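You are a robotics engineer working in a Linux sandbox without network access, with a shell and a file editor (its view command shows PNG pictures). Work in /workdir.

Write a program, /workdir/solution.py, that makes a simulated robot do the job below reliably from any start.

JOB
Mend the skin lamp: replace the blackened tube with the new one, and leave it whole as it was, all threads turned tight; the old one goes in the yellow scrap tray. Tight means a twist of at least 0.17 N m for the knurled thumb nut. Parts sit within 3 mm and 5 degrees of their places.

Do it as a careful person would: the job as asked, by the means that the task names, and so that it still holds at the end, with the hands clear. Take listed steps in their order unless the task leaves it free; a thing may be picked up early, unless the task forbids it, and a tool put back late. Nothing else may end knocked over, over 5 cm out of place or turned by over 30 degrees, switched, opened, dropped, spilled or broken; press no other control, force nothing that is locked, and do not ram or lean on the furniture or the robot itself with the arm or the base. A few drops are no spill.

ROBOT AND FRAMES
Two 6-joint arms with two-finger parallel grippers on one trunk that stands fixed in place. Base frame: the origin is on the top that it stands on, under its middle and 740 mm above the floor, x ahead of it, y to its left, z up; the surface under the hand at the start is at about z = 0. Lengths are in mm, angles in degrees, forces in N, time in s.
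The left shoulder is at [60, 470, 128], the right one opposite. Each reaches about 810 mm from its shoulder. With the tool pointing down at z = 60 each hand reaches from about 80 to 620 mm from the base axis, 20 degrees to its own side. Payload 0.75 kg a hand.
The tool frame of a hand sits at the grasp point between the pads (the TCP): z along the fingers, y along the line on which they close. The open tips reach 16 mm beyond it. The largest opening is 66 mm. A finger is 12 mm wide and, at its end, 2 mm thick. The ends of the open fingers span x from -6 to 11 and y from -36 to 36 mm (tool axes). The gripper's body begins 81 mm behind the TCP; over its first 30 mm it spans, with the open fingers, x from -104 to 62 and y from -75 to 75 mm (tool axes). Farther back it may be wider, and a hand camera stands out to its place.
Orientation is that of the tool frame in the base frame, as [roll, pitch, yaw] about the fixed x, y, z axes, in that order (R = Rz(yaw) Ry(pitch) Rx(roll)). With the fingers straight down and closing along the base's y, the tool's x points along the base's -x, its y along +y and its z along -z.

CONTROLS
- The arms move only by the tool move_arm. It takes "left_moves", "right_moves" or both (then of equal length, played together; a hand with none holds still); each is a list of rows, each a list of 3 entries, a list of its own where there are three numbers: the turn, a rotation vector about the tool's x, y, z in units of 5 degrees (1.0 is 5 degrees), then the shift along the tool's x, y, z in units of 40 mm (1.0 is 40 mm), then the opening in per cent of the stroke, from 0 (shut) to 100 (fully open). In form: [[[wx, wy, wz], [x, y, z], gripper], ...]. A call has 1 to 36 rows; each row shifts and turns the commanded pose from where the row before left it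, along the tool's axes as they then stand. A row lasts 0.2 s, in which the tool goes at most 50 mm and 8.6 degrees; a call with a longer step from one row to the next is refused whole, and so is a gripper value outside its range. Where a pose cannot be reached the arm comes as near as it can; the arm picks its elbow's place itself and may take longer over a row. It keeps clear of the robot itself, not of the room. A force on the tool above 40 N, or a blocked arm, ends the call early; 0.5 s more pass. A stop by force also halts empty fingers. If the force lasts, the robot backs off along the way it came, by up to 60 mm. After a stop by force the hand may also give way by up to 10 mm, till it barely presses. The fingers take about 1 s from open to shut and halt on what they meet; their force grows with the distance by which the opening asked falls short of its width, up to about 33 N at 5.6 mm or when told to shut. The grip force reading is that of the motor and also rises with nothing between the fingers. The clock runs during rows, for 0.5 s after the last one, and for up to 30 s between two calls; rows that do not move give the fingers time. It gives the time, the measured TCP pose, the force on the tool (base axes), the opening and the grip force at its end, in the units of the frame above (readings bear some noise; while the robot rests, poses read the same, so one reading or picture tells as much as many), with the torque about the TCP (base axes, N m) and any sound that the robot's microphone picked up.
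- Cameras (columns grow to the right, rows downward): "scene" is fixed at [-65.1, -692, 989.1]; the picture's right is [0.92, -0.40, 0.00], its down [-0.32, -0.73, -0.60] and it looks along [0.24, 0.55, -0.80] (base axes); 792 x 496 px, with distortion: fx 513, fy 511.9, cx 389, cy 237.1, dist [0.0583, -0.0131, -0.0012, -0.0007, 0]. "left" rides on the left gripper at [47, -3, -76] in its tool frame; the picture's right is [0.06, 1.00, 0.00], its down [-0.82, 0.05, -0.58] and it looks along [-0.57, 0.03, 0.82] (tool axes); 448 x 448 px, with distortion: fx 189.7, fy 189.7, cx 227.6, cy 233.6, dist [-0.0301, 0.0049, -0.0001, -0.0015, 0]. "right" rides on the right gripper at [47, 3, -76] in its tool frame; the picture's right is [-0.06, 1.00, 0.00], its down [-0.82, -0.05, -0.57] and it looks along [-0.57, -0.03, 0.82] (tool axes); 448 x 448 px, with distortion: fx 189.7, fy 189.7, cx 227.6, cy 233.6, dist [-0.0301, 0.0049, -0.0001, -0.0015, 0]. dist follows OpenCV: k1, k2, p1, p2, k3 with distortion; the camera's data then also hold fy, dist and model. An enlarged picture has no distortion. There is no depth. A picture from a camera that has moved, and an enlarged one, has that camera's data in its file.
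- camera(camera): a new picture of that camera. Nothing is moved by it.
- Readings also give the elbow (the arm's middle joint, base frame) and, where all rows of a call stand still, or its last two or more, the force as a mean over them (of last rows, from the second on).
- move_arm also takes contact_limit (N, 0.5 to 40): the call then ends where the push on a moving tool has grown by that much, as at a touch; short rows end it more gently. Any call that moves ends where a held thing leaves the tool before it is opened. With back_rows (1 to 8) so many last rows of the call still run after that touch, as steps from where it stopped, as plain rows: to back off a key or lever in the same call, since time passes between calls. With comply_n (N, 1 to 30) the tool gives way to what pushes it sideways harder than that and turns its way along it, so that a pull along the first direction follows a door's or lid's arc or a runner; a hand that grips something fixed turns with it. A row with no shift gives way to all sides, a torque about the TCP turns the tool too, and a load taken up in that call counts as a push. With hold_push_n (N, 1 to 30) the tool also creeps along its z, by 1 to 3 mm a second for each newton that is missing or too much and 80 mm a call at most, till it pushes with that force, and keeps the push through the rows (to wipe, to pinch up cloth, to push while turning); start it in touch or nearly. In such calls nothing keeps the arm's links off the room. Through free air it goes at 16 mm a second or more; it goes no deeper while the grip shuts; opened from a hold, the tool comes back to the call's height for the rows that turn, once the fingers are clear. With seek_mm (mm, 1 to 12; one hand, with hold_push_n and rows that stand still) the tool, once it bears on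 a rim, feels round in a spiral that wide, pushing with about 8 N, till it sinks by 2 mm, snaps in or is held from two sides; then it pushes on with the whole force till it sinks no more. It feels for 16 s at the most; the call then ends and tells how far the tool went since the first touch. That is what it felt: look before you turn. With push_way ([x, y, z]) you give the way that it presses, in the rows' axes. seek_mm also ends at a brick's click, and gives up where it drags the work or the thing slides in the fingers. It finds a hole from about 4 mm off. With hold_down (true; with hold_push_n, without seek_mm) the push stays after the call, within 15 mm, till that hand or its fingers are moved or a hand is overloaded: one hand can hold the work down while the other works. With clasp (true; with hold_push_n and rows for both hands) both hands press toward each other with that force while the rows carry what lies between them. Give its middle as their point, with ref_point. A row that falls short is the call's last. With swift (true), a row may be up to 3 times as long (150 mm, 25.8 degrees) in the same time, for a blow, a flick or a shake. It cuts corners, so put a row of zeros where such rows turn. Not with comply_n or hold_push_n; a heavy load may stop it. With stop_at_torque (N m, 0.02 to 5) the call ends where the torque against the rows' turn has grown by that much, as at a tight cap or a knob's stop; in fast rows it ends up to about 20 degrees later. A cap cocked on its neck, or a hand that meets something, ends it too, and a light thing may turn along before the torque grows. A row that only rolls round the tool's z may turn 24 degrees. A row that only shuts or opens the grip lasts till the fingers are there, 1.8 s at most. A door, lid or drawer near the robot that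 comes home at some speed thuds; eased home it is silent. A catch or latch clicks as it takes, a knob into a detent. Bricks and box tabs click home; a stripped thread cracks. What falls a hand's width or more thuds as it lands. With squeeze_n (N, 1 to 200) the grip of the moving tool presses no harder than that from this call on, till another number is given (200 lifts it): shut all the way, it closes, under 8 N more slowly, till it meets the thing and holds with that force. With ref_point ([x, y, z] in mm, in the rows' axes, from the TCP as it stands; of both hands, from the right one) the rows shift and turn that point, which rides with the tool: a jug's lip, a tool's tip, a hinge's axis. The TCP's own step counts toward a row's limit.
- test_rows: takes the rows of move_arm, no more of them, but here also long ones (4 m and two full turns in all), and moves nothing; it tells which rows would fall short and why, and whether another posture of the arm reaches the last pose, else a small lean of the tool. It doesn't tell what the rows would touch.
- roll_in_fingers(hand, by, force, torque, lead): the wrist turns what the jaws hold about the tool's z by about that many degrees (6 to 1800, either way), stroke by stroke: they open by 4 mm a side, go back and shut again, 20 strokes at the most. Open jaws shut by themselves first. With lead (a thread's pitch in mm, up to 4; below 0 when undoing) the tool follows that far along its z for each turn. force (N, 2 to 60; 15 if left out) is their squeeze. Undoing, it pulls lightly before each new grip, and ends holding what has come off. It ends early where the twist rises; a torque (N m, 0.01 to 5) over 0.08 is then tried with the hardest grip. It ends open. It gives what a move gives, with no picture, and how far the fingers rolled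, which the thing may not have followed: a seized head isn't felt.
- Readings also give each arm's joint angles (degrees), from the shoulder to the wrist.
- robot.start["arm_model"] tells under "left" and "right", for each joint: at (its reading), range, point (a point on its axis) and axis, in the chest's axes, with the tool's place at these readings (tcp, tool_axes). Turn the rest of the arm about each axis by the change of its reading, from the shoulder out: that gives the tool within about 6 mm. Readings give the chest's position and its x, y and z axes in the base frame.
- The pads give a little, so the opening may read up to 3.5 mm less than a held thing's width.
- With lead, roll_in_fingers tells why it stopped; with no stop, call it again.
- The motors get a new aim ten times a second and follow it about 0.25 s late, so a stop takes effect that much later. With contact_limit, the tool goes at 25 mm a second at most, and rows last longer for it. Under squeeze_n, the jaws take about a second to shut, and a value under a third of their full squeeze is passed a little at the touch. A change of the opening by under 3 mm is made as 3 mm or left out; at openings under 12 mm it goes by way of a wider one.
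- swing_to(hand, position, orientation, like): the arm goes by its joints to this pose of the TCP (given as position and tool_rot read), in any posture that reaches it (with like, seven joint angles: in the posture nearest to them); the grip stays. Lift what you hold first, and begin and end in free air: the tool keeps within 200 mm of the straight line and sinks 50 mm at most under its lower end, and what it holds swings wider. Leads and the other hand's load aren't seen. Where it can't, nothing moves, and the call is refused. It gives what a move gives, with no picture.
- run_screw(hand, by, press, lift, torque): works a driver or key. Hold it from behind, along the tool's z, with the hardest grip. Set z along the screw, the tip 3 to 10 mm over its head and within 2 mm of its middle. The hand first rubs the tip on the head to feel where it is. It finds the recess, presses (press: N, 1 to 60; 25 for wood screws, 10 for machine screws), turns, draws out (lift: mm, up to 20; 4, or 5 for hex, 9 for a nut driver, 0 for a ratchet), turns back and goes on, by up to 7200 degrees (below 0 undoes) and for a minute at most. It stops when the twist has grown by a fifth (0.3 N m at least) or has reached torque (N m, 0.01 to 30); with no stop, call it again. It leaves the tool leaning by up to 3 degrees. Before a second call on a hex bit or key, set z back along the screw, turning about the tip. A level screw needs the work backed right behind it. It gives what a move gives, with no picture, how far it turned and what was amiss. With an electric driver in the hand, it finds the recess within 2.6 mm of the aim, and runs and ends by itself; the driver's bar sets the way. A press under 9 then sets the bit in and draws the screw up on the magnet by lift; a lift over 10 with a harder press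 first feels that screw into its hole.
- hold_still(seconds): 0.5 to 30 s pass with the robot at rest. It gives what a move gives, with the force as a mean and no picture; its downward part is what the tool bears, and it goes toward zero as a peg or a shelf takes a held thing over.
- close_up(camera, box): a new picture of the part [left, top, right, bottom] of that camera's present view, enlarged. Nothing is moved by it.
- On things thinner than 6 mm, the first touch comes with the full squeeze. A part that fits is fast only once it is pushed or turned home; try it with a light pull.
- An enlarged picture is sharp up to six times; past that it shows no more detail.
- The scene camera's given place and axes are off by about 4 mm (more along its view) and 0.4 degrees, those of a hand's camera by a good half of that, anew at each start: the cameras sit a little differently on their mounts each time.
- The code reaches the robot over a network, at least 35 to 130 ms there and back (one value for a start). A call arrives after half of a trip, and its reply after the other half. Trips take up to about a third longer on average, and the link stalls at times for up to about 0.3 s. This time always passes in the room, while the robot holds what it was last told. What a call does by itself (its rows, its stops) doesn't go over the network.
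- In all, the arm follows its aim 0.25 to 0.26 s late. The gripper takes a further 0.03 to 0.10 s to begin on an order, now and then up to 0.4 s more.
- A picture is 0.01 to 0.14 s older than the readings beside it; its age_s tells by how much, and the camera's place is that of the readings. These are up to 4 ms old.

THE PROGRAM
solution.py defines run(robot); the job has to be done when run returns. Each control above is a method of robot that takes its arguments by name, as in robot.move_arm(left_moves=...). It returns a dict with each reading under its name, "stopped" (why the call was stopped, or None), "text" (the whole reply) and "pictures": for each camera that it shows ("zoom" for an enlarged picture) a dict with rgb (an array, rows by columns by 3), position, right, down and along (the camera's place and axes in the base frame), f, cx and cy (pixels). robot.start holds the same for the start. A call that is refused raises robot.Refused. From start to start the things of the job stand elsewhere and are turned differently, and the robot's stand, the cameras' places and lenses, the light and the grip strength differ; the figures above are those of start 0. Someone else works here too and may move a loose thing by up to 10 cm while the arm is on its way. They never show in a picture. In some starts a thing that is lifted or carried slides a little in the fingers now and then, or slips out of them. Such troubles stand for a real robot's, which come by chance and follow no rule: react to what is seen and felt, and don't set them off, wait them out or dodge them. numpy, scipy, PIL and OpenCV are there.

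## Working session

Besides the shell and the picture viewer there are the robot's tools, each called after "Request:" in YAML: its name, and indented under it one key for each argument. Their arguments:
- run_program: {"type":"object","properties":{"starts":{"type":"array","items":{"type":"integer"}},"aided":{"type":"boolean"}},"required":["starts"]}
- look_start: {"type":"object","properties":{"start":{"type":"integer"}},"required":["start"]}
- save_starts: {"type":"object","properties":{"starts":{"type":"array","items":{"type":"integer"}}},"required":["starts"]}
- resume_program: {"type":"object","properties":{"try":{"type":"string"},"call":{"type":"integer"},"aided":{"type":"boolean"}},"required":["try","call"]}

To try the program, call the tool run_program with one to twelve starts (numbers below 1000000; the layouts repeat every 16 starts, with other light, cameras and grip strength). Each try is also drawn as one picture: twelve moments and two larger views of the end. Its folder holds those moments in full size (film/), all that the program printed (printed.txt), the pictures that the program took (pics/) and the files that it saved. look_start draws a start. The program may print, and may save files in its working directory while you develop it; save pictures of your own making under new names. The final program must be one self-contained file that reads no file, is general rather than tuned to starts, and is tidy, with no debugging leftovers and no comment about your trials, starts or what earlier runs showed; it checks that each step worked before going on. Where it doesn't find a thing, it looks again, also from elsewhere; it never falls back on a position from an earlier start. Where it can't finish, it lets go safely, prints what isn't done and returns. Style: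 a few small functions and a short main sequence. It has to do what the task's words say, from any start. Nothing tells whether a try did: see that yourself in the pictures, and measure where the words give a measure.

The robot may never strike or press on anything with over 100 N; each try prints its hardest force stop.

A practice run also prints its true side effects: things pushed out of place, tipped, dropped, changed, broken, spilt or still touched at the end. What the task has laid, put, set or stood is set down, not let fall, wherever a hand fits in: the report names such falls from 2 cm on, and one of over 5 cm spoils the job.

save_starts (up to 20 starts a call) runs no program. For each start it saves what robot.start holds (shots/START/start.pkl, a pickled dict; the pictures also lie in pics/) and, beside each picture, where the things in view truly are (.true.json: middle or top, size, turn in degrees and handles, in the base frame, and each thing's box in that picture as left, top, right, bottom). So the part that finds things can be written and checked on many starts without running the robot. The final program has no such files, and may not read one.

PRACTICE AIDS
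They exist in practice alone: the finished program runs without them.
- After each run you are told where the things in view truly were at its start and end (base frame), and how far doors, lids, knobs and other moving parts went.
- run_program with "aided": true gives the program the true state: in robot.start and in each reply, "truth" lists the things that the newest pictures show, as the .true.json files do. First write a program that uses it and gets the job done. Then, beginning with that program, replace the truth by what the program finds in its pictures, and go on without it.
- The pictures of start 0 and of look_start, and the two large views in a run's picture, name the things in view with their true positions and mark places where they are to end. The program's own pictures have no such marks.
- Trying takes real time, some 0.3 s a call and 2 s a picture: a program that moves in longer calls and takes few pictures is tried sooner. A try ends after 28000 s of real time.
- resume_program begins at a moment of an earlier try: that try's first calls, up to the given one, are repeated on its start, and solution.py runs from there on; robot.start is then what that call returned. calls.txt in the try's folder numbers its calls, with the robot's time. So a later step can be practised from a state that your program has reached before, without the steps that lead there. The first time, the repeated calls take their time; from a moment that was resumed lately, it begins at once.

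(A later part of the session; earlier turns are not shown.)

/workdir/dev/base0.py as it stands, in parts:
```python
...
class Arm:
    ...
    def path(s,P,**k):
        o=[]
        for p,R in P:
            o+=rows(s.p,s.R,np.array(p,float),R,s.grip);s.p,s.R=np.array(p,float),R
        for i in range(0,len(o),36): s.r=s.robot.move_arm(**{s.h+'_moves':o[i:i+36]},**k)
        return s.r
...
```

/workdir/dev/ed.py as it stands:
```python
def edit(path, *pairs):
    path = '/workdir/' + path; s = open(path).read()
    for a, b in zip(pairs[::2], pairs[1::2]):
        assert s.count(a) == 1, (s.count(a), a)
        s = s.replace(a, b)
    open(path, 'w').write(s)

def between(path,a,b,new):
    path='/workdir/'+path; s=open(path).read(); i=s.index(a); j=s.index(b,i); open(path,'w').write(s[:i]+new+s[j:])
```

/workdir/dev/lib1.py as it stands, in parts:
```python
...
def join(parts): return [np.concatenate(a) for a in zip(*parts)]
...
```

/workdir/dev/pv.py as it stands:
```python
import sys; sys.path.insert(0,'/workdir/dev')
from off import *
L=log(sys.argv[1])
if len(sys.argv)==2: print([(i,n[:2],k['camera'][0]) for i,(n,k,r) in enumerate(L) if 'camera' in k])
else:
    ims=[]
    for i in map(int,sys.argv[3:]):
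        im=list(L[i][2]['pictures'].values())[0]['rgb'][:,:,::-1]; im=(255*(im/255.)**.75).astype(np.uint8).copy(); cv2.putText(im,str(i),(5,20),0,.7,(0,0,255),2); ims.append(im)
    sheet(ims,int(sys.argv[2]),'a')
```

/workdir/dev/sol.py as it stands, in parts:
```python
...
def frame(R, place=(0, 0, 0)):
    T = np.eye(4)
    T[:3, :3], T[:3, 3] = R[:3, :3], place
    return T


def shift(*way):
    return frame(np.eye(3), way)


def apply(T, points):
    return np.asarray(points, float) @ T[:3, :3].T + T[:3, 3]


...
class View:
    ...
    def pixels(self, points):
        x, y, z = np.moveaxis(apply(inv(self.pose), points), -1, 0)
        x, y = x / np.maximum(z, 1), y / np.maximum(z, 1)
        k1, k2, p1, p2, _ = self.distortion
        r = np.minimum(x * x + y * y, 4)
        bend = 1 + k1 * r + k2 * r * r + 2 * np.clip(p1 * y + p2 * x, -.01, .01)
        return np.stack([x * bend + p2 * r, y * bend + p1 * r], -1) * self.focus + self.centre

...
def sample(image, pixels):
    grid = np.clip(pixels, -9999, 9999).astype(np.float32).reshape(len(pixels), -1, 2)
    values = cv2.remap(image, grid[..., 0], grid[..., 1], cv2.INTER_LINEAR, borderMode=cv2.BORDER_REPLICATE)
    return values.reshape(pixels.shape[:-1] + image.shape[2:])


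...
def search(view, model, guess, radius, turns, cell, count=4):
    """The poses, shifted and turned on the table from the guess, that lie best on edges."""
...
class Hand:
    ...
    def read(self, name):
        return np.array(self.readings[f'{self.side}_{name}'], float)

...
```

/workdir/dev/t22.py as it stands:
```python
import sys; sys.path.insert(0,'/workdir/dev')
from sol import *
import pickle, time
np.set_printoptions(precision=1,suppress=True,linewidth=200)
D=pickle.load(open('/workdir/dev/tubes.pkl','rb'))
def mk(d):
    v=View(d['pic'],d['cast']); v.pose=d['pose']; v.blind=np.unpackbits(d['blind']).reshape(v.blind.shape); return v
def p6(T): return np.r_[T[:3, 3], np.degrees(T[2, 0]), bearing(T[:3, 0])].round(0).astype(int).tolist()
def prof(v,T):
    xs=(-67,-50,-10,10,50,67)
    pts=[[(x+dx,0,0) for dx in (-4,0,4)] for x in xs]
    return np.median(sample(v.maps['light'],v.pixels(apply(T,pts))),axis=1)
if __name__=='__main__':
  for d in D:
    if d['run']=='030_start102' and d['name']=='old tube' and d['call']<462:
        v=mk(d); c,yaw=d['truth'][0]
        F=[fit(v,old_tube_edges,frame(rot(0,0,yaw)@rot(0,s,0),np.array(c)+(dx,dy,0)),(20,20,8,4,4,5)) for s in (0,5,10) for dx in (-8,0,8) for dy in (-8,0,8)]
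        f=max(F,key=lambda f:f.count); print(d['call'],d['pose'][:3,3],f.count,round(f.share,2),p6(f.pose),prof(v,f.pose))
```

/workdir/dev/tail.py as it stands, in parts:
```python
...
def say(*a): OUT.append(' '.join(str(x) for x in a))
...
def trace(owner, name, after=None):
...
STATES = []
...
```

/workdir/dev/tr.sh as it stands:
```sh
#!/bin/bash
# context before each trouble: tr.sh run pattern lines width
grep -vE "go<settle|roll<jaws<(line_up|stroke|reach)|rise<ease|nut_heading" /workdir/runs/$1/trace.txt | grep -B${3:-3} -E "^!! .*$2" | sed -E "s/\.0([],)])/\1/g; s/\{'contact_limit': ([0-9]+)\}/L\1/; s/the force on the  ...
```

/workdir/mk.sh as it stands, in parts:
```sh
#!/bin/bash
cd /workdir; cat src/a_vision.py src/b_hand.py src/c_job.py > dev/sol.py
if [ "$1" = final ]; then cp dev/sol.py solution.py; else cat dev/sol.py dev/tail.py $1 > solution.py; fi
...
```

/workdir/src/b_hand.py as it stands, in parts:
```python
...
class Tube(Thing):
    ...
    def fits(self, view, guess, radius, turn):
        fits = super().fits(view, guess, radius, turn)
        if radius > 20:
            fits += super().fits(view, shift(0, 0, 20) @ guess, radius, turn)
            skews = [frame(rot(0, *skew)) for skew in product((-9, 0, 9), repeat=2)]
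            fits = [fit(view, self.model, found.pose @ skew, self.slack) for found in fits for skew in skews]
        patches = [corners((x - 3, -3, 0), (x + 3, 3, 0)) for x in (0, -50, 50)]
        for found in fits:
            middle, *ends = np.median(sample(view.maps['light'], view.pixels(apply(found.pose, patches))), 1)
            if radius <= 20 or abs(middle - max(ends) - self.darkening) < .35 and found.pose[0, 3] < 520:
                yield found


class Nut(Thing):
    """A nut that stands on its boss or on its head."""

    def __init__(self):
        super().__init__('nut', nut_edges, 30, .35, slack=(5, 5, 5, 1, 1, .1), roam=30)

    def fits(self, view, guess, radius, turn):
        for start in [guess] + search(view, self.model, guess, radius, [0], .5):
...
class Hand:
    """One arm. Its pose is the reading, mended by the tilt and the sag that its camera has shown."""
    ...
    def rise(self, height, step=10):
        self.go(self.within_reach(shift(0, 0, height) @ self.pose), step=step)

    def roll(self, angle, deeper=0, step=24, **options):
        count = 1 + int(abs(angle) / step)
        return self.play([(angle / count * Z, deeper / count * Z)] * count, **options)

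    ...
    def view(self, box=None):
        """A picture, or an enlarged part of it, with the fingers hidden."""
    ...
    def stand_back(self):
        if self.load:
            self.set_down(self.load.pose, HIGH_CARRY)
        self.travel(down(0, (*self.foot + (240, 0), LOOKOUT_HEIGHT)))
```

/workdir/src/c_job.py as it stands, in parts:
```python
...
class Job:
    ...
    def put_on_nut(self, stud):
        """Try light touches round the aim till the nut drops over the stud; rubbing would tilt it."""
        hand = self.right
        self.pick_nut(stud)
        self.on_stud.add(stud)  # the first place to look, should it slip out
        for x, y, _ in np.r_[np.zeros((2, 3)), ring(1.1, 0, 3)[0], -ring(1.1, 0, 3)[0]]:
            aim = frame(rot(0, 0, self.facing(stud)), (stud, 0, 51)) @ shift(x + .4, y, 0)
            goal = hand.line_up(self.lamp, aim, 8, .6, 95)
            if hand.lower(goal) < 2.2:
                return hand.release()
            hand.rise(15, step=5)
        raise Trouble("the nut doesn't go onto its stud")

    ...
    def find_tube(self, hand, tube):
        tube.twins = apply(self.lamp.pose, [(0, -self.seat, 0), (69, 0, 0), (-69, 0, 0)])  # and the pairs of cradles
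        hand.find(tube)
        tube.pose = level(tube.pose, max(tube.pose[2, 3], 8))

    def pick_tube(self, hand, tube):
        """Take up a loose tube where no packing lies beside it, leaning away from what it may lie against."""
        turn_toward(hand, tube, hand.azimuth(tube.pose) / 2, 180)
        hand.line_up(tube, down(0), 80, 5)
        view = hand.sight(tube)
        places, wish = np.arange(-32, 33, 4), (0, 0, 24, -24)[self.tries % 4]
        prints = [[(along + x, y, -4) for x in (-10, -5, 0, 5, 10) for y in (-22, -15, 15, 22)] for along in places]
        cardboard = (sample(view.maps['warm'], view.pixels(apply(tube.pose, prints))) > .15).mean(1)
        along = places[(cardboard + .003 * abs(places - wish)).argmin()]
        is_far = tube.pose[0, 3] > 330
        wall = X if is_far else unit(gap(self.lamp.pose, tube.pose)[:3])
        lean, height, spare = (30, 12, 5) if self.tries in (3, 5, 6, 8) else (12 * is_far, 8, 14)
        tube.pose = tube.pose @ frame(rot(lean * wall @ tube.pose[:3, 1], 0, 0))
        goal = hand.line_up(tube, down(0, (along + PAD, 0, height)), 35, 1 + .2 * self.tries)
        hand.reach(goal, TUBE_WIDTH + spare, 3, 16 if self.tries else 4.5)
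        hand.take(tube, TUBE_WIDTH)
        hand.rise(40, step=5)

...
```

```bash
cd /workdir && python - <<'E'
import glob,re,os
o=[]
for r in sorted(glob.glob('runs/02[1-8]*')+glob.glob('runs/03*')):
    if not os.path.exists(r+'/trace.txt'): continue
    T=open(r+'/trace.txt').read()
    if '== put_in_tube' not in T: continue
    T=T[T.index('== put_in_tube'):].split('== sight_lamp')[0]
    m=re.search(r'lined lamp.*held (\[.*\])',T)
    if m: h=eval(m.group(1)); o.append(f"{r[6:8]}_{r[14:]}:{h[0]:.0f},{h[2]:.0f},{h[3]:.0f}"+'!'*T.count("snap in"))
print(' '.join(o))
E
python dev/pv.py 034_start33 3 378 390 496; python -c "
import cv2; i=cv2.imread('v/a.png'); cv2.imwrite('v/a.png',i[:340])"
```

```text
21_33:4,8,1 21_34:4,5,1 21_35:2,8,1 24_41:2,8,1 24_42:3,8,1 24_43:8,7,2 24_44:4,8,1 24_45:2,8,1 24_46:2,8,1 24_47:3,6,0 25_36:2,8,1 25_37:1,10,1 25_38:3,6,2 25_39:-26,7,4 25_40:2,8,1 25_41:3,8,2 25_43:9,8,2 26_43:9,7,3 26_48:2,9,1 26_49:3,8,1 26_50:4,8,2 26_51:2,8,1 26_52:2,8,1 27_41:3,8,2 27_51:4,11,2 27_54:3,6,1 28_100:3,8,1 28_101:3,8,1 28_103:-30,6,1 28_104:3,6,1 28_105:3,8,1 28_106:2,8,1 28_107:11,6,1 28_108:5,8,1 28_109:3,8,0 28_110:3,12,1 28_111:4,4,0 30_100:3,8,0 30_33:4,10,2 30_37:2,8,1 33_100:3,8,0 34_33:19,13,-0!!! 34_55:2,8,0
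```

View /workdir/v/a.png

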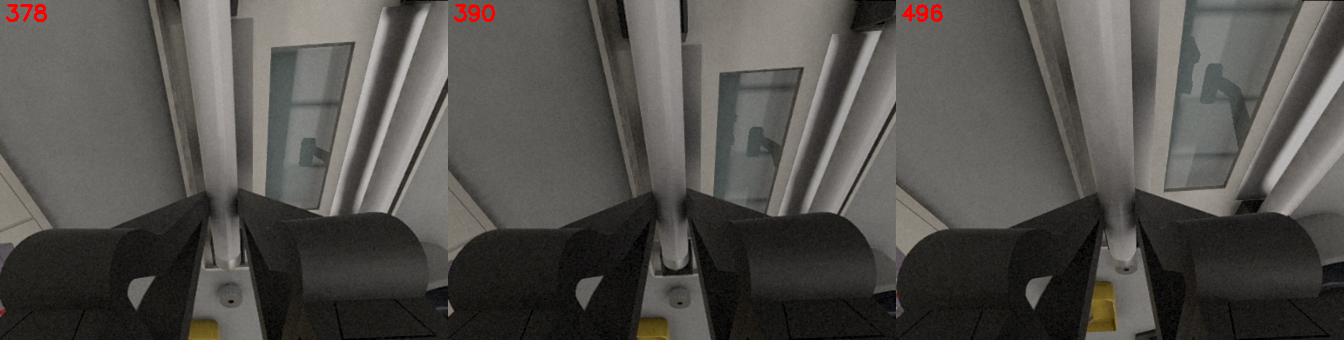

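```bash
cd /workdir && python - <<'E'
import sys; sys.path.insert(0,'dev')
from ed import *
edit('src/b_hand.py','''                yield found


class Nut(Thing):''','''                yield found

    def locate_held(self, view, guess):
        """With the nearer cap out of view, the picture can't tell how far the tube has slid along."""
        pose = super().locate_held(view, guess)
        is_unsure = sample(view.blind, view.pixels(apply(guess, [-62 * X + 8 * Z]))).any()
        return pose @ shift(is_unsure * (inv(pose) @ guess)[0, 3], 0, 0)


class Nut(Thing):''')
edit('src/c_job.py','''        hand = self.right
        if not hand.load:
            self.find_tube(hand, self.new_tube)
''','''        hand = self.right
        if hand.load and self.tries % 2 == 0:  # for a fresh grip
            hand.stand_back()
        if not hand.load:
            self.find_tube(hand, self.new_tube)
''')
E
./mk.sh; cat > dev/t33.py <<'E'
from t22 import *
for r,name in (('034_start33','new tube'),('034_start55','new tube'),('028_start107','new tube'),('028_start107','old tube'),('028_start103','new tube')):
    L=pickle.load(open(f'/workdir/runs/{r}/log.pkl','rb')); V=pickle.load(open(f'/workdir/runs/{r}/views.pkl','rb')); tr=open(f'/workdir/runs/{r}/trace.txt').read()
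    for i,n,m,pose,guess,res,blind in [v for v in V if v[1]==name and f'@{v[0]} {name} 10 ' in tr][:1]:
        v=mk(dict(pic=list(L[i][2]['pictures'].values())[0],cast=0,pose=pose,blind=blind)); px=v.pixels(apply(guess,[-62*X+8*Z,62*X+8*Z]))
        print(r,name,px.tolist().__class__(px.round()),sample(v.blind,px),norm(apply(guess,[-62*X,62*X])-pose[:3,3],axis=1))
E
(cd dev; python t33.py); dev/tr.sh 034_start53 "isn't where" 9 140
```

```text
1128 dev/sol.py
034_start33 new tube [array([212., -99.]), array([234., 265.])] [1 0] [100.9 122.9]
034_start55 new tube [array([220.,  34.]), array([235., 298.])] [0 0] [ 88.3 137.4]
028_start107 new tube [array([201.,  -4.]), array([230., 292.])] [1 0] [ 88.6 130.9]
028_start107 old tube [array([220., 300.]), array([230., 186.])] [0 0] [183.8  83.8]
028_start103 new tube [array([215., 155.]), array([233., 332.])] [0 0] [ 81.9 160.9]
 @161 lamp 110 [131.6,-137.6,0.6,-0.1,0.5,88.1] [(449,0.79),(280,0.49)] [([135,-201,28],-90,0)]
 @162 nut 170 None [(18,0.23)] [([193,15,8],-155,0),([134,-221,53],-90,0)]
 @162 nut 170 [194.1,10.3,-1.5,0,0.1,90] [(69,0.86)] [([193,15,8],-155,0),([134,-221,53],-90,0)]
 #164 341.9 l go<travel<slipping [300.5,471,320.7] J 0.0 F [-6.3,0.8,-7] w 35.7 
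 #166 350.4 r go<travel<slipping [196.3,12.4,105.2] J -21.4 F [0.5,1.1,4.8] w 65.9 
 @167 nut 20 [193.5,11.9,-1.5,0,0.1,90] [(63,0.79)] [([193,15,8],-155,0),([134,-221,53],-90,0)]
 @169 nut 20 None [] [([131,37,8],-155,0),([134,-221,53],-90,0)]
 @169 nut 30 None [] [([131,37,8],-155,0),([134,-221,53],-90,0)]
 @169 nut 20 None [] [([131,37,8],-155,0),([134,-221,53],-90,0)]
!! TROUBLE ("the nut isn't where it was",) #169
```

```bash
cd /workdir && python - <<'E'
import sys; sys.path.insert(0,'dev')
from ed import *
edit('src/b_hand.py','[-62 * X + 8 * Z]','[-61 * X]')
edit('src/c_job.py','np.arange(-32, 33, 4), (0, 0, 24, -24)[self.tries % 4]','np.arange(-32, 33, 4), (-8, -8, -28, 16)[self.tries % 4]')
E
cat > dev/x4.py <<'E'
_run0 = _run
def _run(robot):
    rng = np.random.default_rng(int(robot.start['pictures']['scene']['rgb'].sum()))
    events = [('take_off_nut', (87,)), ('take_off_nut', (-87,)), ('take_off_cover', ()), ('scrap_tube', ()), ('put_in_tube', ()), ('put_on_cover', ()), ('run_down_nut', (87,)), ('run_down_nut', (-87,))]
    todo = [events[i] for i in sorted(rng.choice(8, 3, replace=False))]; print('drops', todo)
    travel = Hand.travel
    def slipping(hand, goal, height=100):
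        if not hand.load or STATES[-1][1:3] not in todo: return travel(hand, goal, height)
        todo.remove(STATES[-1][1:3]); P = hand.pose; part = rng.uniform(-.3, .95)
        if part > 0: travel(hand, frame(P, (*(P[:2, 3] + part ** 1.5 * (goal - P)[:2, 3]), max(height, P[2, 3]))), height)
        elif P[2, 3] < 60: hand.rise(40)
        say('DROP', hand.load.name, hand.pose[:3, 3]); hand.opening = min(66, float(hand.read('width')) + 12); hand.roll(0); hand.rise(25); hand.opening = 0; hand.roll(0)
    Hand.travel = slipping
    _run0(robot)
E
./mk.sh dev/x4.py; rm -rf src_v3; cp -r src src_v3
```

```text
1128 dev/sol.py
```

Request:
run_program:
  starts: [34,35,36,38,39,40,42,44]
  aided: true

```text
start 34: the program ran to its end; ended at 1256 s after 618 calls; force stops 0; side effects: none; picture: runs/035_start34/film.png
truly, at the start (base frame, mm): lamp front cover middle [134.0, -130.0, 43.0], turned -90.0 degrees; white tube middle [84.0, -130.0, 30.0], turned -90.0 degrees; new tube middle [313.0, -467.0, 11.0], turned 177.0 degrees; knurled thumb nut middle [134.0, -43.0, 53.0], turned -90.0 degrees; knurled thumb nut middle [134.0, -217.0, 53.0], turned -90.0 degrees; blackened tube middle [184.0, -130.0, 30.0], turned -90.0 degrees; yellow scrap tray top [254.0, 160.0, 4.0], turned -90.0 degrees; yellow scrap tray middle [254.0, 160.0, 14.0], turned -90.0 degrees; leaflet middle [463.0, -195.0, 133.0], turned -78.0 degrees; skin lamp body middle [134.0, -198.0, 28.0], turned -90.0 degrees; tube packing rest middle [269.0, -473.0, 10.0], turned -99.0 degrees
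truly, at the end (base frame, mm): lamp front cover middle [133.0, -141.0, 43.0], turned -89.0 degrees; white tube middle [82.0, -142.0, 30.0], turned -89.0 degrees; new tube middle [182.0, -141.0, 30.0], turned -90.0 degrees; knurled thumb nut middle [132.0, -63.0, 57.0], turned 30.0 degrees; knurled thumb nut middle [217.0, -287.0, 8.0], turned -161.0 degrees; blackened tube middle [257.0, 158.0, 12.0], turned -89.0 degrees; yellow scrap tray top [254.0, 159.0, 4.0], turned -90.0 degrees; tube packing rest middle [266.0, -473.0, 10.0], turned -98.0 degrees; lens tissue box middle [559.0, 420.0, 25.0], turned -79.0 degrees; leaflet middle [464.0, -195.0, 133.0], turned -78.0 degrees; yellow scrap tray middle [254.0, 159.0, 14.0], turned -90.0 degrees
drops [('take_off_cover', ()), ('scrap_tube', ()), ('put_in_tube', ())]
take_off_cover: the cover slipped out of the fingers
scrap_tube: the old tube slipped out of the fingers
put_in_tube: the new tube slipped out of the fingers
run_down_nut: the nut isn't on its stud
run_down_nut: the right arm can't get there
run_down_nut: the right arm can't get there
run_down_nut: the nut isn't where it was
run_down_nut: the nut isn't where it was
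run_down_nut: the nut isn't where it was
run_down_nut: the nut isn't where it was
run_down_nut: the nut isn't where it was
run_down_nut: the nut isn't where it was
run_down_nut: the nut isn't where it was
Not done: run_down_nut, tighten_nut, run_down_nut, tighten_nut
calls 618 real 950

start 35: the program ran to its end; ended at 1505 s after 786 calls; force stops 0; side effects: none; picture: runs/035_start35/film.png
truly, at the start (base frame, mm): lamp front cover middle [134.0, -130.0, 43.0], turned -90.0 degrees; white tube middle [84.0, -130.0, 30.0], turned -90.0 degrees; new tube middle [350.0, -445.0, 8.0], turned -61.0 degrees; knurled thumb nut middle [134.0, -43.0, 53.0], turned -90.0 degrees; knurled thumb nut middle [134.0, -217.0, 53.0], turned -90.0 degrees; blackened tube middle [184.0, -130.0, 30.0], turned -90.0 degrees; yellow scrap tray top [254.0, 160.0, 4.0], turned -90.0 degrees; lens tissue box middle [559.0, 420.0, 25.0], turned -79.0 degrees; tube packing rest middle [254.0, -470.0, 10.0], turned -90.0 degrees; yellow scrap tray middle [254.0, 160.0, 14.0], turned -90.0 degrees; drying beads tub middle [559.0, 800.0, 45.0], turned -102.0 degrees; leaflet middle [443.0, -125.0, 133.0], turned -97.0 degrees
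truly, at the end (base frame, mm): lamp front cover middle [133.0, -130.0, 43.0], turned -86.0 degrees; white tube middle [82.0, -134.0, 30.0], turned -86.0 degrees; new tube middle [182.0, -127.0, 30.0], turned -86.0 degrees; knurled thumb nut middle [127.0, -43.0, 53.0], turned 20.0 degrees; knurled thumb nut middle [138.0, -217.0, 53.0], turned 0.0 degrees; blackened tube middle [250.0, 162.0, 12.0], turned -90.0 degrees; yellow scrap tray top [254.0, 160.0, 4.0], turned -90.0 degrees; tube packing rest middle [254.0, -470.0, 10.0], turned -90.0 degrees; lens tissue box middle [559.0, 420.0, 25.0], turned -79.0 degrees; yellow scrap tray middle [254.0, 160.0, 14.0], turned -90.0 degrees; leaflet middle [443.0, -125.0, 133.0], turned -97.0 degrees
drops [('take_off_cover', ()), ('put_in_tube', ()), ('run_down_nut', (-87,))]
take_off_cover: the cover slipped out of the fingers
put_in_tube: the new tube slipped out of the fingers
run_down_nut: the nut slipped out of the fingers
run_down_nut: the nut isn't on its stud
run_down_nut: something is in the way of the fingers
run_down_nut: something is in the way of the fingers
run_down_nut: something is in the way of the fingers
The lamp is mended.
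calls 786 real 1161

start 36: the program ran to its end; ended at 1887 s after 1024 calls; force stops 0; side effects: none; picture: runs/035_start36/film.png
truly, at the start (base frame, mm): lamp front cover middle [134.0, -130.0, 43.0], turned -90.0 degrees; white tube middle [84.0, -130.0, 30.0], turned -90.0 degrees; new tube middle [296.0, -231.0, 8.0], turned -109.0 degrees; knurled thumb nut middle [134.0, -43.0, 53.0], turned -90.0 degrees; knurled thumb nut middle [134.0, -217.0, 53.0], turned -90.0 degrees; blackened tube middle [184.0, -130.0, 30.0], turned -90.0 degrees; yellow scrap tray top [254.0, 160.0, 4.0], turned -90.0 degrees; leaflet middle [474.0, -89.0, 133.0], turned -95.0 degrees; tube packing rest middle [254.0, -470.0, 10.0], turned -90.0 degrees; yellow scrap tray middle [254.0, 160.0, 14.0], turned -90.0 degrees; skin lamp body middle [134.0, -197.0, 28.0], turned -90.0 degrees
truly, at the end (base frame, mm): lamp front cover middle [124.0, -152.0, 43.0], turned -85.0 degrees; white tube middle [74.0, -157.0, 30.0], turned -85.0 degrees; new tube middle [174.0, -149.0, 30.0], turned -85.0 degrees; knurled thumb nut middle [117.0, -67.0, 53.0], turned 44.0 degrees; knurled thumb nut middle [131.0, -240.0, 53.0], turned 108.0 degrees; blackened tube middle [256.0, 170.0, 12.0], turned -90.0 degrees; yellow scrap tray top [254.0, 160.0, 4.0], turned -90.0 degrees; tube packing rest middle [254.0, -470.0, 10.0], turned -90.0 degrees; lens tissue box middle [559.0, 420.0, 25.0], turned -79.0 degrees; yellow scrap tray middle [254.0, 160.0, 14.0], turned -90.0 degrees; skin lamp body middle [130.0, -221.0, 28.0], turned -85.0 degrees
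drops [('take_off_nut', (-87,)), ('take_off_cover', ()), ('scrap_tube', ())]
take_off_nut: the nut slipped out of the fingers
take_off_nut: the nut isn't on its stud
take_off_cover: the cover slipped out of the fingers
scrap_tube: the old tube slipped out of the fingers
scrap_tube: the tray isn't where it was
scrap_tube: the tray isn't where it was
run_down_nut: the nut doesn't go onto its stud
The lamp is mended.
calls 1024 real 1650

start 38: the program ran to its end; ended at 1480 s after 756 calls; force stops 0; side effects: none; picture: runs/035_start38/film.png
truly, at the start (base frame, mm): lamp front cover middle [134.0, -130.0, 43.0], turned -90.0 degrees; white tube middle [84.0, -130.0, 30.0], turned -90.0 degrees; new tube middle [337.0, -359.0, 11.0], turned -17.0 degrees; knurled thumb nut middle [134.0, -43.0, 53.0], turned -90.0 degrees; knurled thumb nut middle [134.0, -217.0, 53.0], turned -90.0 degrees; blackened tube middle [184.0, -130.0, 30.0], turned -90.0 degrees; yellow scrap tray top [254.0, 160.0, 4.0], turned -90.0 degrees; lens tissue box middle [559.0, 420.0, 25.0], turned -79.0 degrees; tube packing rest middle [372.0, -406.0, 10.0], turned -124.0 degrees; yellow scrap tray middle [254.0, 160.0, 14.0], turned -90.0 degrees; drying beads tub middle [559.0, 800.0, 45.0], turned -102.0 degrees; leaflet middle [480.0, -68.0, 133.0], turned -101.0 degrees; skin lamp body middle [134.0, -198.0, 28.0], turned -90.0 degrees
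truly, at the end (base frame, mm): lamp front cover middle [131.0, -138.0, 43.0], turned -90.0 degrees; white tube middle [80.0, -138.0, 30.0], turned -90.0 degrees; new tube middle [180.0, -138.0, 30.0], turned 90.0 degrees; knurled thumb nut middle [130.0, -51.0, 53.0], turned 21.0 degrees; knurled thumb nut middle [130.0, -225.0, 53.0], turned 79.0 degrees; blackened tube middle [251.0, 150.0, 12.0], turned -90.0 degrees; yellow scrap tray top [251.0, 159.0, 4.0], turned -90.0 degrees; tube packing rest middle [372.0, -406.0, 10.0], turned -124.0 degrees; lens tissue box middle [559.0, 420.0, 25.0], turned -79.0 degrees; yellow scrap tray middle [251.0, 159.0, 14.0], turned -90.0 degrees
drops [('take_off_cover', ()), ('scrap_tube', ()), ('run_down_nut', (-87,))]
take_off_cover: the cover slipped out of the fingers
scrap_tube: the old tube slipped out of the fingers
run_down_nut: the nut slipped out of the fingers
run_down_nut: the nut isn't on its stud
run_down_nut: the nut isn't where it was
run_down_nut: the right arm can't get there
The lamp is mended.
calls 756 real 1175

start 39: the program ran to its end; ended at 771 s after 304 calls; force stops 0; side effects: none; picture: runs/035_start39/film.png
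truly, at the start (base frame, mm): lamp front cover middle [134.0, -130.0, 43.0], turned -90.0 degrees; white tube middle [84.0, -130.0, 30.0], turned -90.0 degrees; new tube middle [298.0, -407.0, 12.0], turned -154.0 degrees; knurled thumb nut middle [134.0, -43.0, 53.0], turned -90.0 degrees; knurled thumb nut middle [134.0, -217.0, 53.0], turned -90.0 degrees; blackened tube middle [184.0, -130.0, 30.0], turned -90.0 degrees; yellow scrap tray top [254.0, 160.0, 4.0], turned -90.0 degrees; tube packing rest middle [315.0, -374.0, 10.0], turned -93.0 degrees; leaflet middle [494.0, -112.0, 133.0], turned -81.0 degrees; yellow scrap tray middle [254.0, 160.0, 14.0], turned -90.0 degrees; skin lamp body middle [134.0, -198.0, 28.0], turned -90.0 degrees
truly, at the end (base frame, mm): lamp front cover middle [134.0, -132.0, 43.0], turned -90.0 degrees; white tube middle [84.0, -132.0, 30.0], turned -90.0 degrees; new tube middle [298.0, -407.0, 12.0], turned -154.0 degrees; knurled thumb nut middle [23.0, 66.0, 8.0], turned -67.0 degrees; knurled thumb nut middle [134.0, -219.0, 53.0], turned -90.0 degrees; blackened tube middle [184.0, -132.0, 30.0], turned -90.0 degrees; yellow scrap tray top [254.0, 160.0, 4.0], turned -90.0 degrees; tube packing rest middle [315.0, -374.0, 10.0], turned -93.0 degrees; lens tissue box middle [559.0, 420.0, 25.0], turned -79.0 degrees; yellow scrap tray middle [254.0, 160.0, 14.0], turned -90.0 degrees
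drops [('take_off_nut', (87,)), ('put_on_cover', ()), ('run_down_nut', (87,))]
take_off_nut: the nut slipped out of the fingers
take_off_nut: the nut isn't on its stud
take_off_nut: something is in the way of the fingers
take_off_nut: the left arm can't get there
take_off_nut: the left arm can't get there
take_off_nut: the left arm can't get there
take_off_nut: the left arm can't get there
take_off_nut: the left arm can't get there
take_off_nut: the left arm can't get there
take_off_nut: the left arm can't get there
Not done: take_off_nut, take_off_nut, take_off_cover, pull_out_tube, scrap_tube, clear_hands, put_in_tube, sight_lamp, put_on_cover, run_down_nut, tighten_nut, run_down_nut, tighten_nut
calls 304 real 481

start 40: the program ran to its end; ended at 2340 s after 1173 calls; force stops 0; side effects: none; picture: runs/035_start40/film.png
truly, at the start (base frame, mm): lamp front cover middle [134.0, -130.0, 43.0], turned -90.0 degrees; white tube middle [84.0, -130.0, 30.0], turned -90.0 degrees; new tube middle [350.0, -358.0, 10.0], turned 24.0 degrees; knurled thumb nut middle [134.0, -43.0, 53.0], turned -90.0 degrees; knurled thumb nut middle [134.0, -217.0, 53.0], turned -90.0 degrees; blackened tube middle [184.0, -130.0, 30.0], turned -90.0 degrees; yellow scrap tray top [254.0, 160.0, 4.0], turned -90.0 degrees; lens tissue box middle [559.0, 420.0, 25.0], turned -79.0 degrees; tube packing rest middle [266.0, -400.0, 10.0], turned -79.0 degrees; skin lamp body middle [134.0, -198.0, 28.0], turned -90.0 degrees; yellow scrap tray middle [254.0, 160.0, 14.0], turned -90.0 degrees; leaflet middle [495.0, -86.0, 133.0], turned -89.0 degrees; drying beads tub middle [559.0, 800.0, 45.0], turned -102.0 degrees
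truly, at the end (base frame, mm): lamp front cover middle [123.0, -151.0, 43.0], turned -84.0 degrees; white tube middle [73.0, -157.0, 30.0], turned -84.0 degrees; new tube middle [172.0, -147.0, 30.0], turned 95.0 degrees; knurled thumb nut middle [114.0, -65.0, 53.0], turned -101.0 degrees; knurled thumb nut middle [131.0, -238.0, 53.0], turned 36.0 degrees; blackened tube middle [251.0, 161.0, 12.0], turned -89.0 degrees; yellow scrap tray top [249.0, 161.0, 4.0], turned -90.0 degrees; tube packing rest middle [266.0, -399.0, 10.0], turned -79.0 degrees; lens tissue box middle [559.0, 420.0, 25.0], turned -79.0 degrees; yellow scrap tray middle [249.0, 161.0, 14.0], turned -90.0 degrees; skin lamp body middle [129.0, -219.0, 28.0], turned -84.0 degrees
drops [('take_off_cover', ()), ('scrap_tube', ()), ('run_down_nut', (-87,))]
take_off_cover: the cover slipped out of the fingers
scrap_tube: the old tube slipped out of the fingers
run_down_nut: the nut slipped out of the fingers
run_down_nut: the nut isn't on its stud
run_down_nut: the fingers shut to 0.0 mm instead of 24 mm
run_down_nut: the nut slipped out of the fingers
run_down_nut: the nut isn't on its stud
run_down_nut: something is in the way of the fingers
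run_down_nut: something is in the way of the fingers
run_down_nut: the nut isn't where it was
run_down_nut: the right arm can't get there
run_down_nut: something is in the way of the fingers
run_down_nut: something is in the way of the fingers
run_down_nut: something is in the way of the fingers
The lamp is mended.
calls 1173 real 1700

start 42: the program ran to its end; ended at 1386 s after 717 calls; force stops 0; side effects: none; picture: runs/035_start42/film.png
truly, at the start (base frame, mm): lamp front cover middle [134.0, -130.0, 43.0], turned -90.0 degrees; white tube middle [84.0, -130.0, 30.0], turned -90.0 degrees; new tube middle [302.0, -351.0, 8.0], turned -165.0 degrees; knurled thumb nut middle [134.0, -43.0, 53.0], turned -90.0 degrees; knurled thumb nut middle [134.0, -217.0, 53.0], turned -90.0 degrees; blackened tube middle [184.0, -130.0, 30.0], turned -90.0 degrees; yellow scrap tray top [254.0, 160.0, 4.0], turned -90.0 degrees; tube packing rest middle [306.0, -488.0, 10.0], turned -66.0 degrees; lens tissue box middle [559.0, 420.0, 25.0], turned -79.0 degrees; drying beads tub middle [559.0, 800.0, 45.0], turned -102.0 degrees; yellow scrap tray middle [254.0, 160.0, 14.0], turned -90.0 degrees; skin lamp body middle [134.0, -198.0, 28.0], turned -90.0 degrees
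truly, at the end (base frame, mm): lamp front cover middle [129.0, -146.0, 43.0], turned -88.0 degrees; white tube middle [79.0, -148.0, 30.0], turned -88.0 degrees; new tube middle [179.0, -145.0, 30.0], turned -88.0 degrees; knurled thumb nut middle [126.0, -60.0, 53.0], turned -30.0 degrees; knurled thumb nut middle [132.0, -234.0, 53.0], turned -171.0 degrees; blackened tube middle [252.0, 162.0, 12.0], turned -91.0 degrees; tube packing rest middle [306.0, -488.0, 10.0], turned -66.0 degrees; lens tissue box middle [559.0, 420.0, 25.0], turned -79.0 degrees; yellow scrap tray middle [258.0, 160.0, 14.0], turned -91.0 degrees; skin lamp body middle [132.0, -214.0, 28.0], turned -88.0 degrees
drops [('take_off_nut', (87,)), ('put_in_tube', ()), ('run_down_nut', (87,))]
take_off_nut: the nut slipped out of the fingers
take_off_nut: the nut isn't on its stud
put_in_tube: the new tube slipped out of the fingers
run_down_nut: the nut slipped out of the fingers
run_down_nut: the nut isn't on its stud
The lamp is mended.
calls 717 real 1099

start 44: the program ran to its end; ended at 1265 s after 580 calls; force stops 0; side effects: w lamp front is still touched; picture: runs/035_start44/film.png
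truly, at the start (base frame, mm): lamp front cover middle [134.0, -130.0, 43.0], turned -90.0 degrees; white tube middle [84.0, -130.0, 30.0], turned -90.0 degrees; new tube middle [280.0, -277.0, 8.0], turned 133.0 degrees; knurled thumb nut middle [134.0, -43.0, 53.0], turned -90.0 degrees; knurled thumb nut middle [134.0, -217.0, 53.0], turned -90.0 degrees; blackened tube middle [184.0, -130.0, 30.0], turned -90.0 degrees; yellow scrap tray top [254.0, 160.0, 4.0], turned -90.0 degrees; tube packing rest middle [254.0, -470.0, 10.0], turned -90.0 degrees; lens tissue box middle [559.0, 420.0, 25.0], turned -79.0 degrees; leaflet middle [497.0, -143.0, 133.0], turned -87.0 degrees; skin lamp body middle [134.0, -198.0, 28.0], turned -90.0 degrees; drying beads tub middle [559.0, 800.0, 45.0], turned -102.0 degrees; yellow scrap tray middle [254.0, 160.0, 14.0], turned -90.0 degrees
truly, at the end (base frame, mm): lamp front cover middle [228.0, -493.0, 61.0], turned -85.0 degrees; white tube middle [80.0, -137.0, 30.0], turned -89.0 degrees; new tube middle [180.0, -135.0, 30.0], turned -89.0 degrees; knurled thumb nut middle [201.0, 12.0, 8.0], turned -159.0 degrees; knurled thumb nut middle [216.0, -310.0, 8.0], turned -142.0 degrees; blackened tube middle [259.0, 160.0, 12.0], turned -90.0 degrees; yellow scrap tray top [259.0, 159.0, 4.0], turned -91.0 degrees; tube packing rest middle [249.0, -470.0, 10.0], turned -86.0 degrees; lens tissue box middle [559.0, 420.0, 25.0], turned -79.0 degrees; yellow scrap tray middle [259.0, 159.0, 14.0], turned -91.0 degrees; leaflet middle [497.0, -143.0, 133.0], turned -87.0 degrees
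drops [('take_off_nut', (-87,)), ('put_on_cover', ()), ('run_down_nut', (-87,))]
take_off_nut: the nut slipped out of the fingers
take_off_nut: the nut isn't on its stud
put_on_cover: the cover slipped out of the fingers
put_on_cover: the cover isn't where it was
put_on_cover: the cover isn't where it was
put_on_cover: the cover isn't where it was
put_on_cover: the cover isn't where it was
put_on_cover: the cover isn't where it was
put_on_cover: the cover isn't where it was
put_on_cover: the cover isn't where it was
put_on_cover: the cover isn't where it was
put_on_cover: the cover isn't where it was
Not done: put_on_cover, run_down_nut, tighten_nut, run_down_nut, tighten_nut
calls 580 real 1046
```

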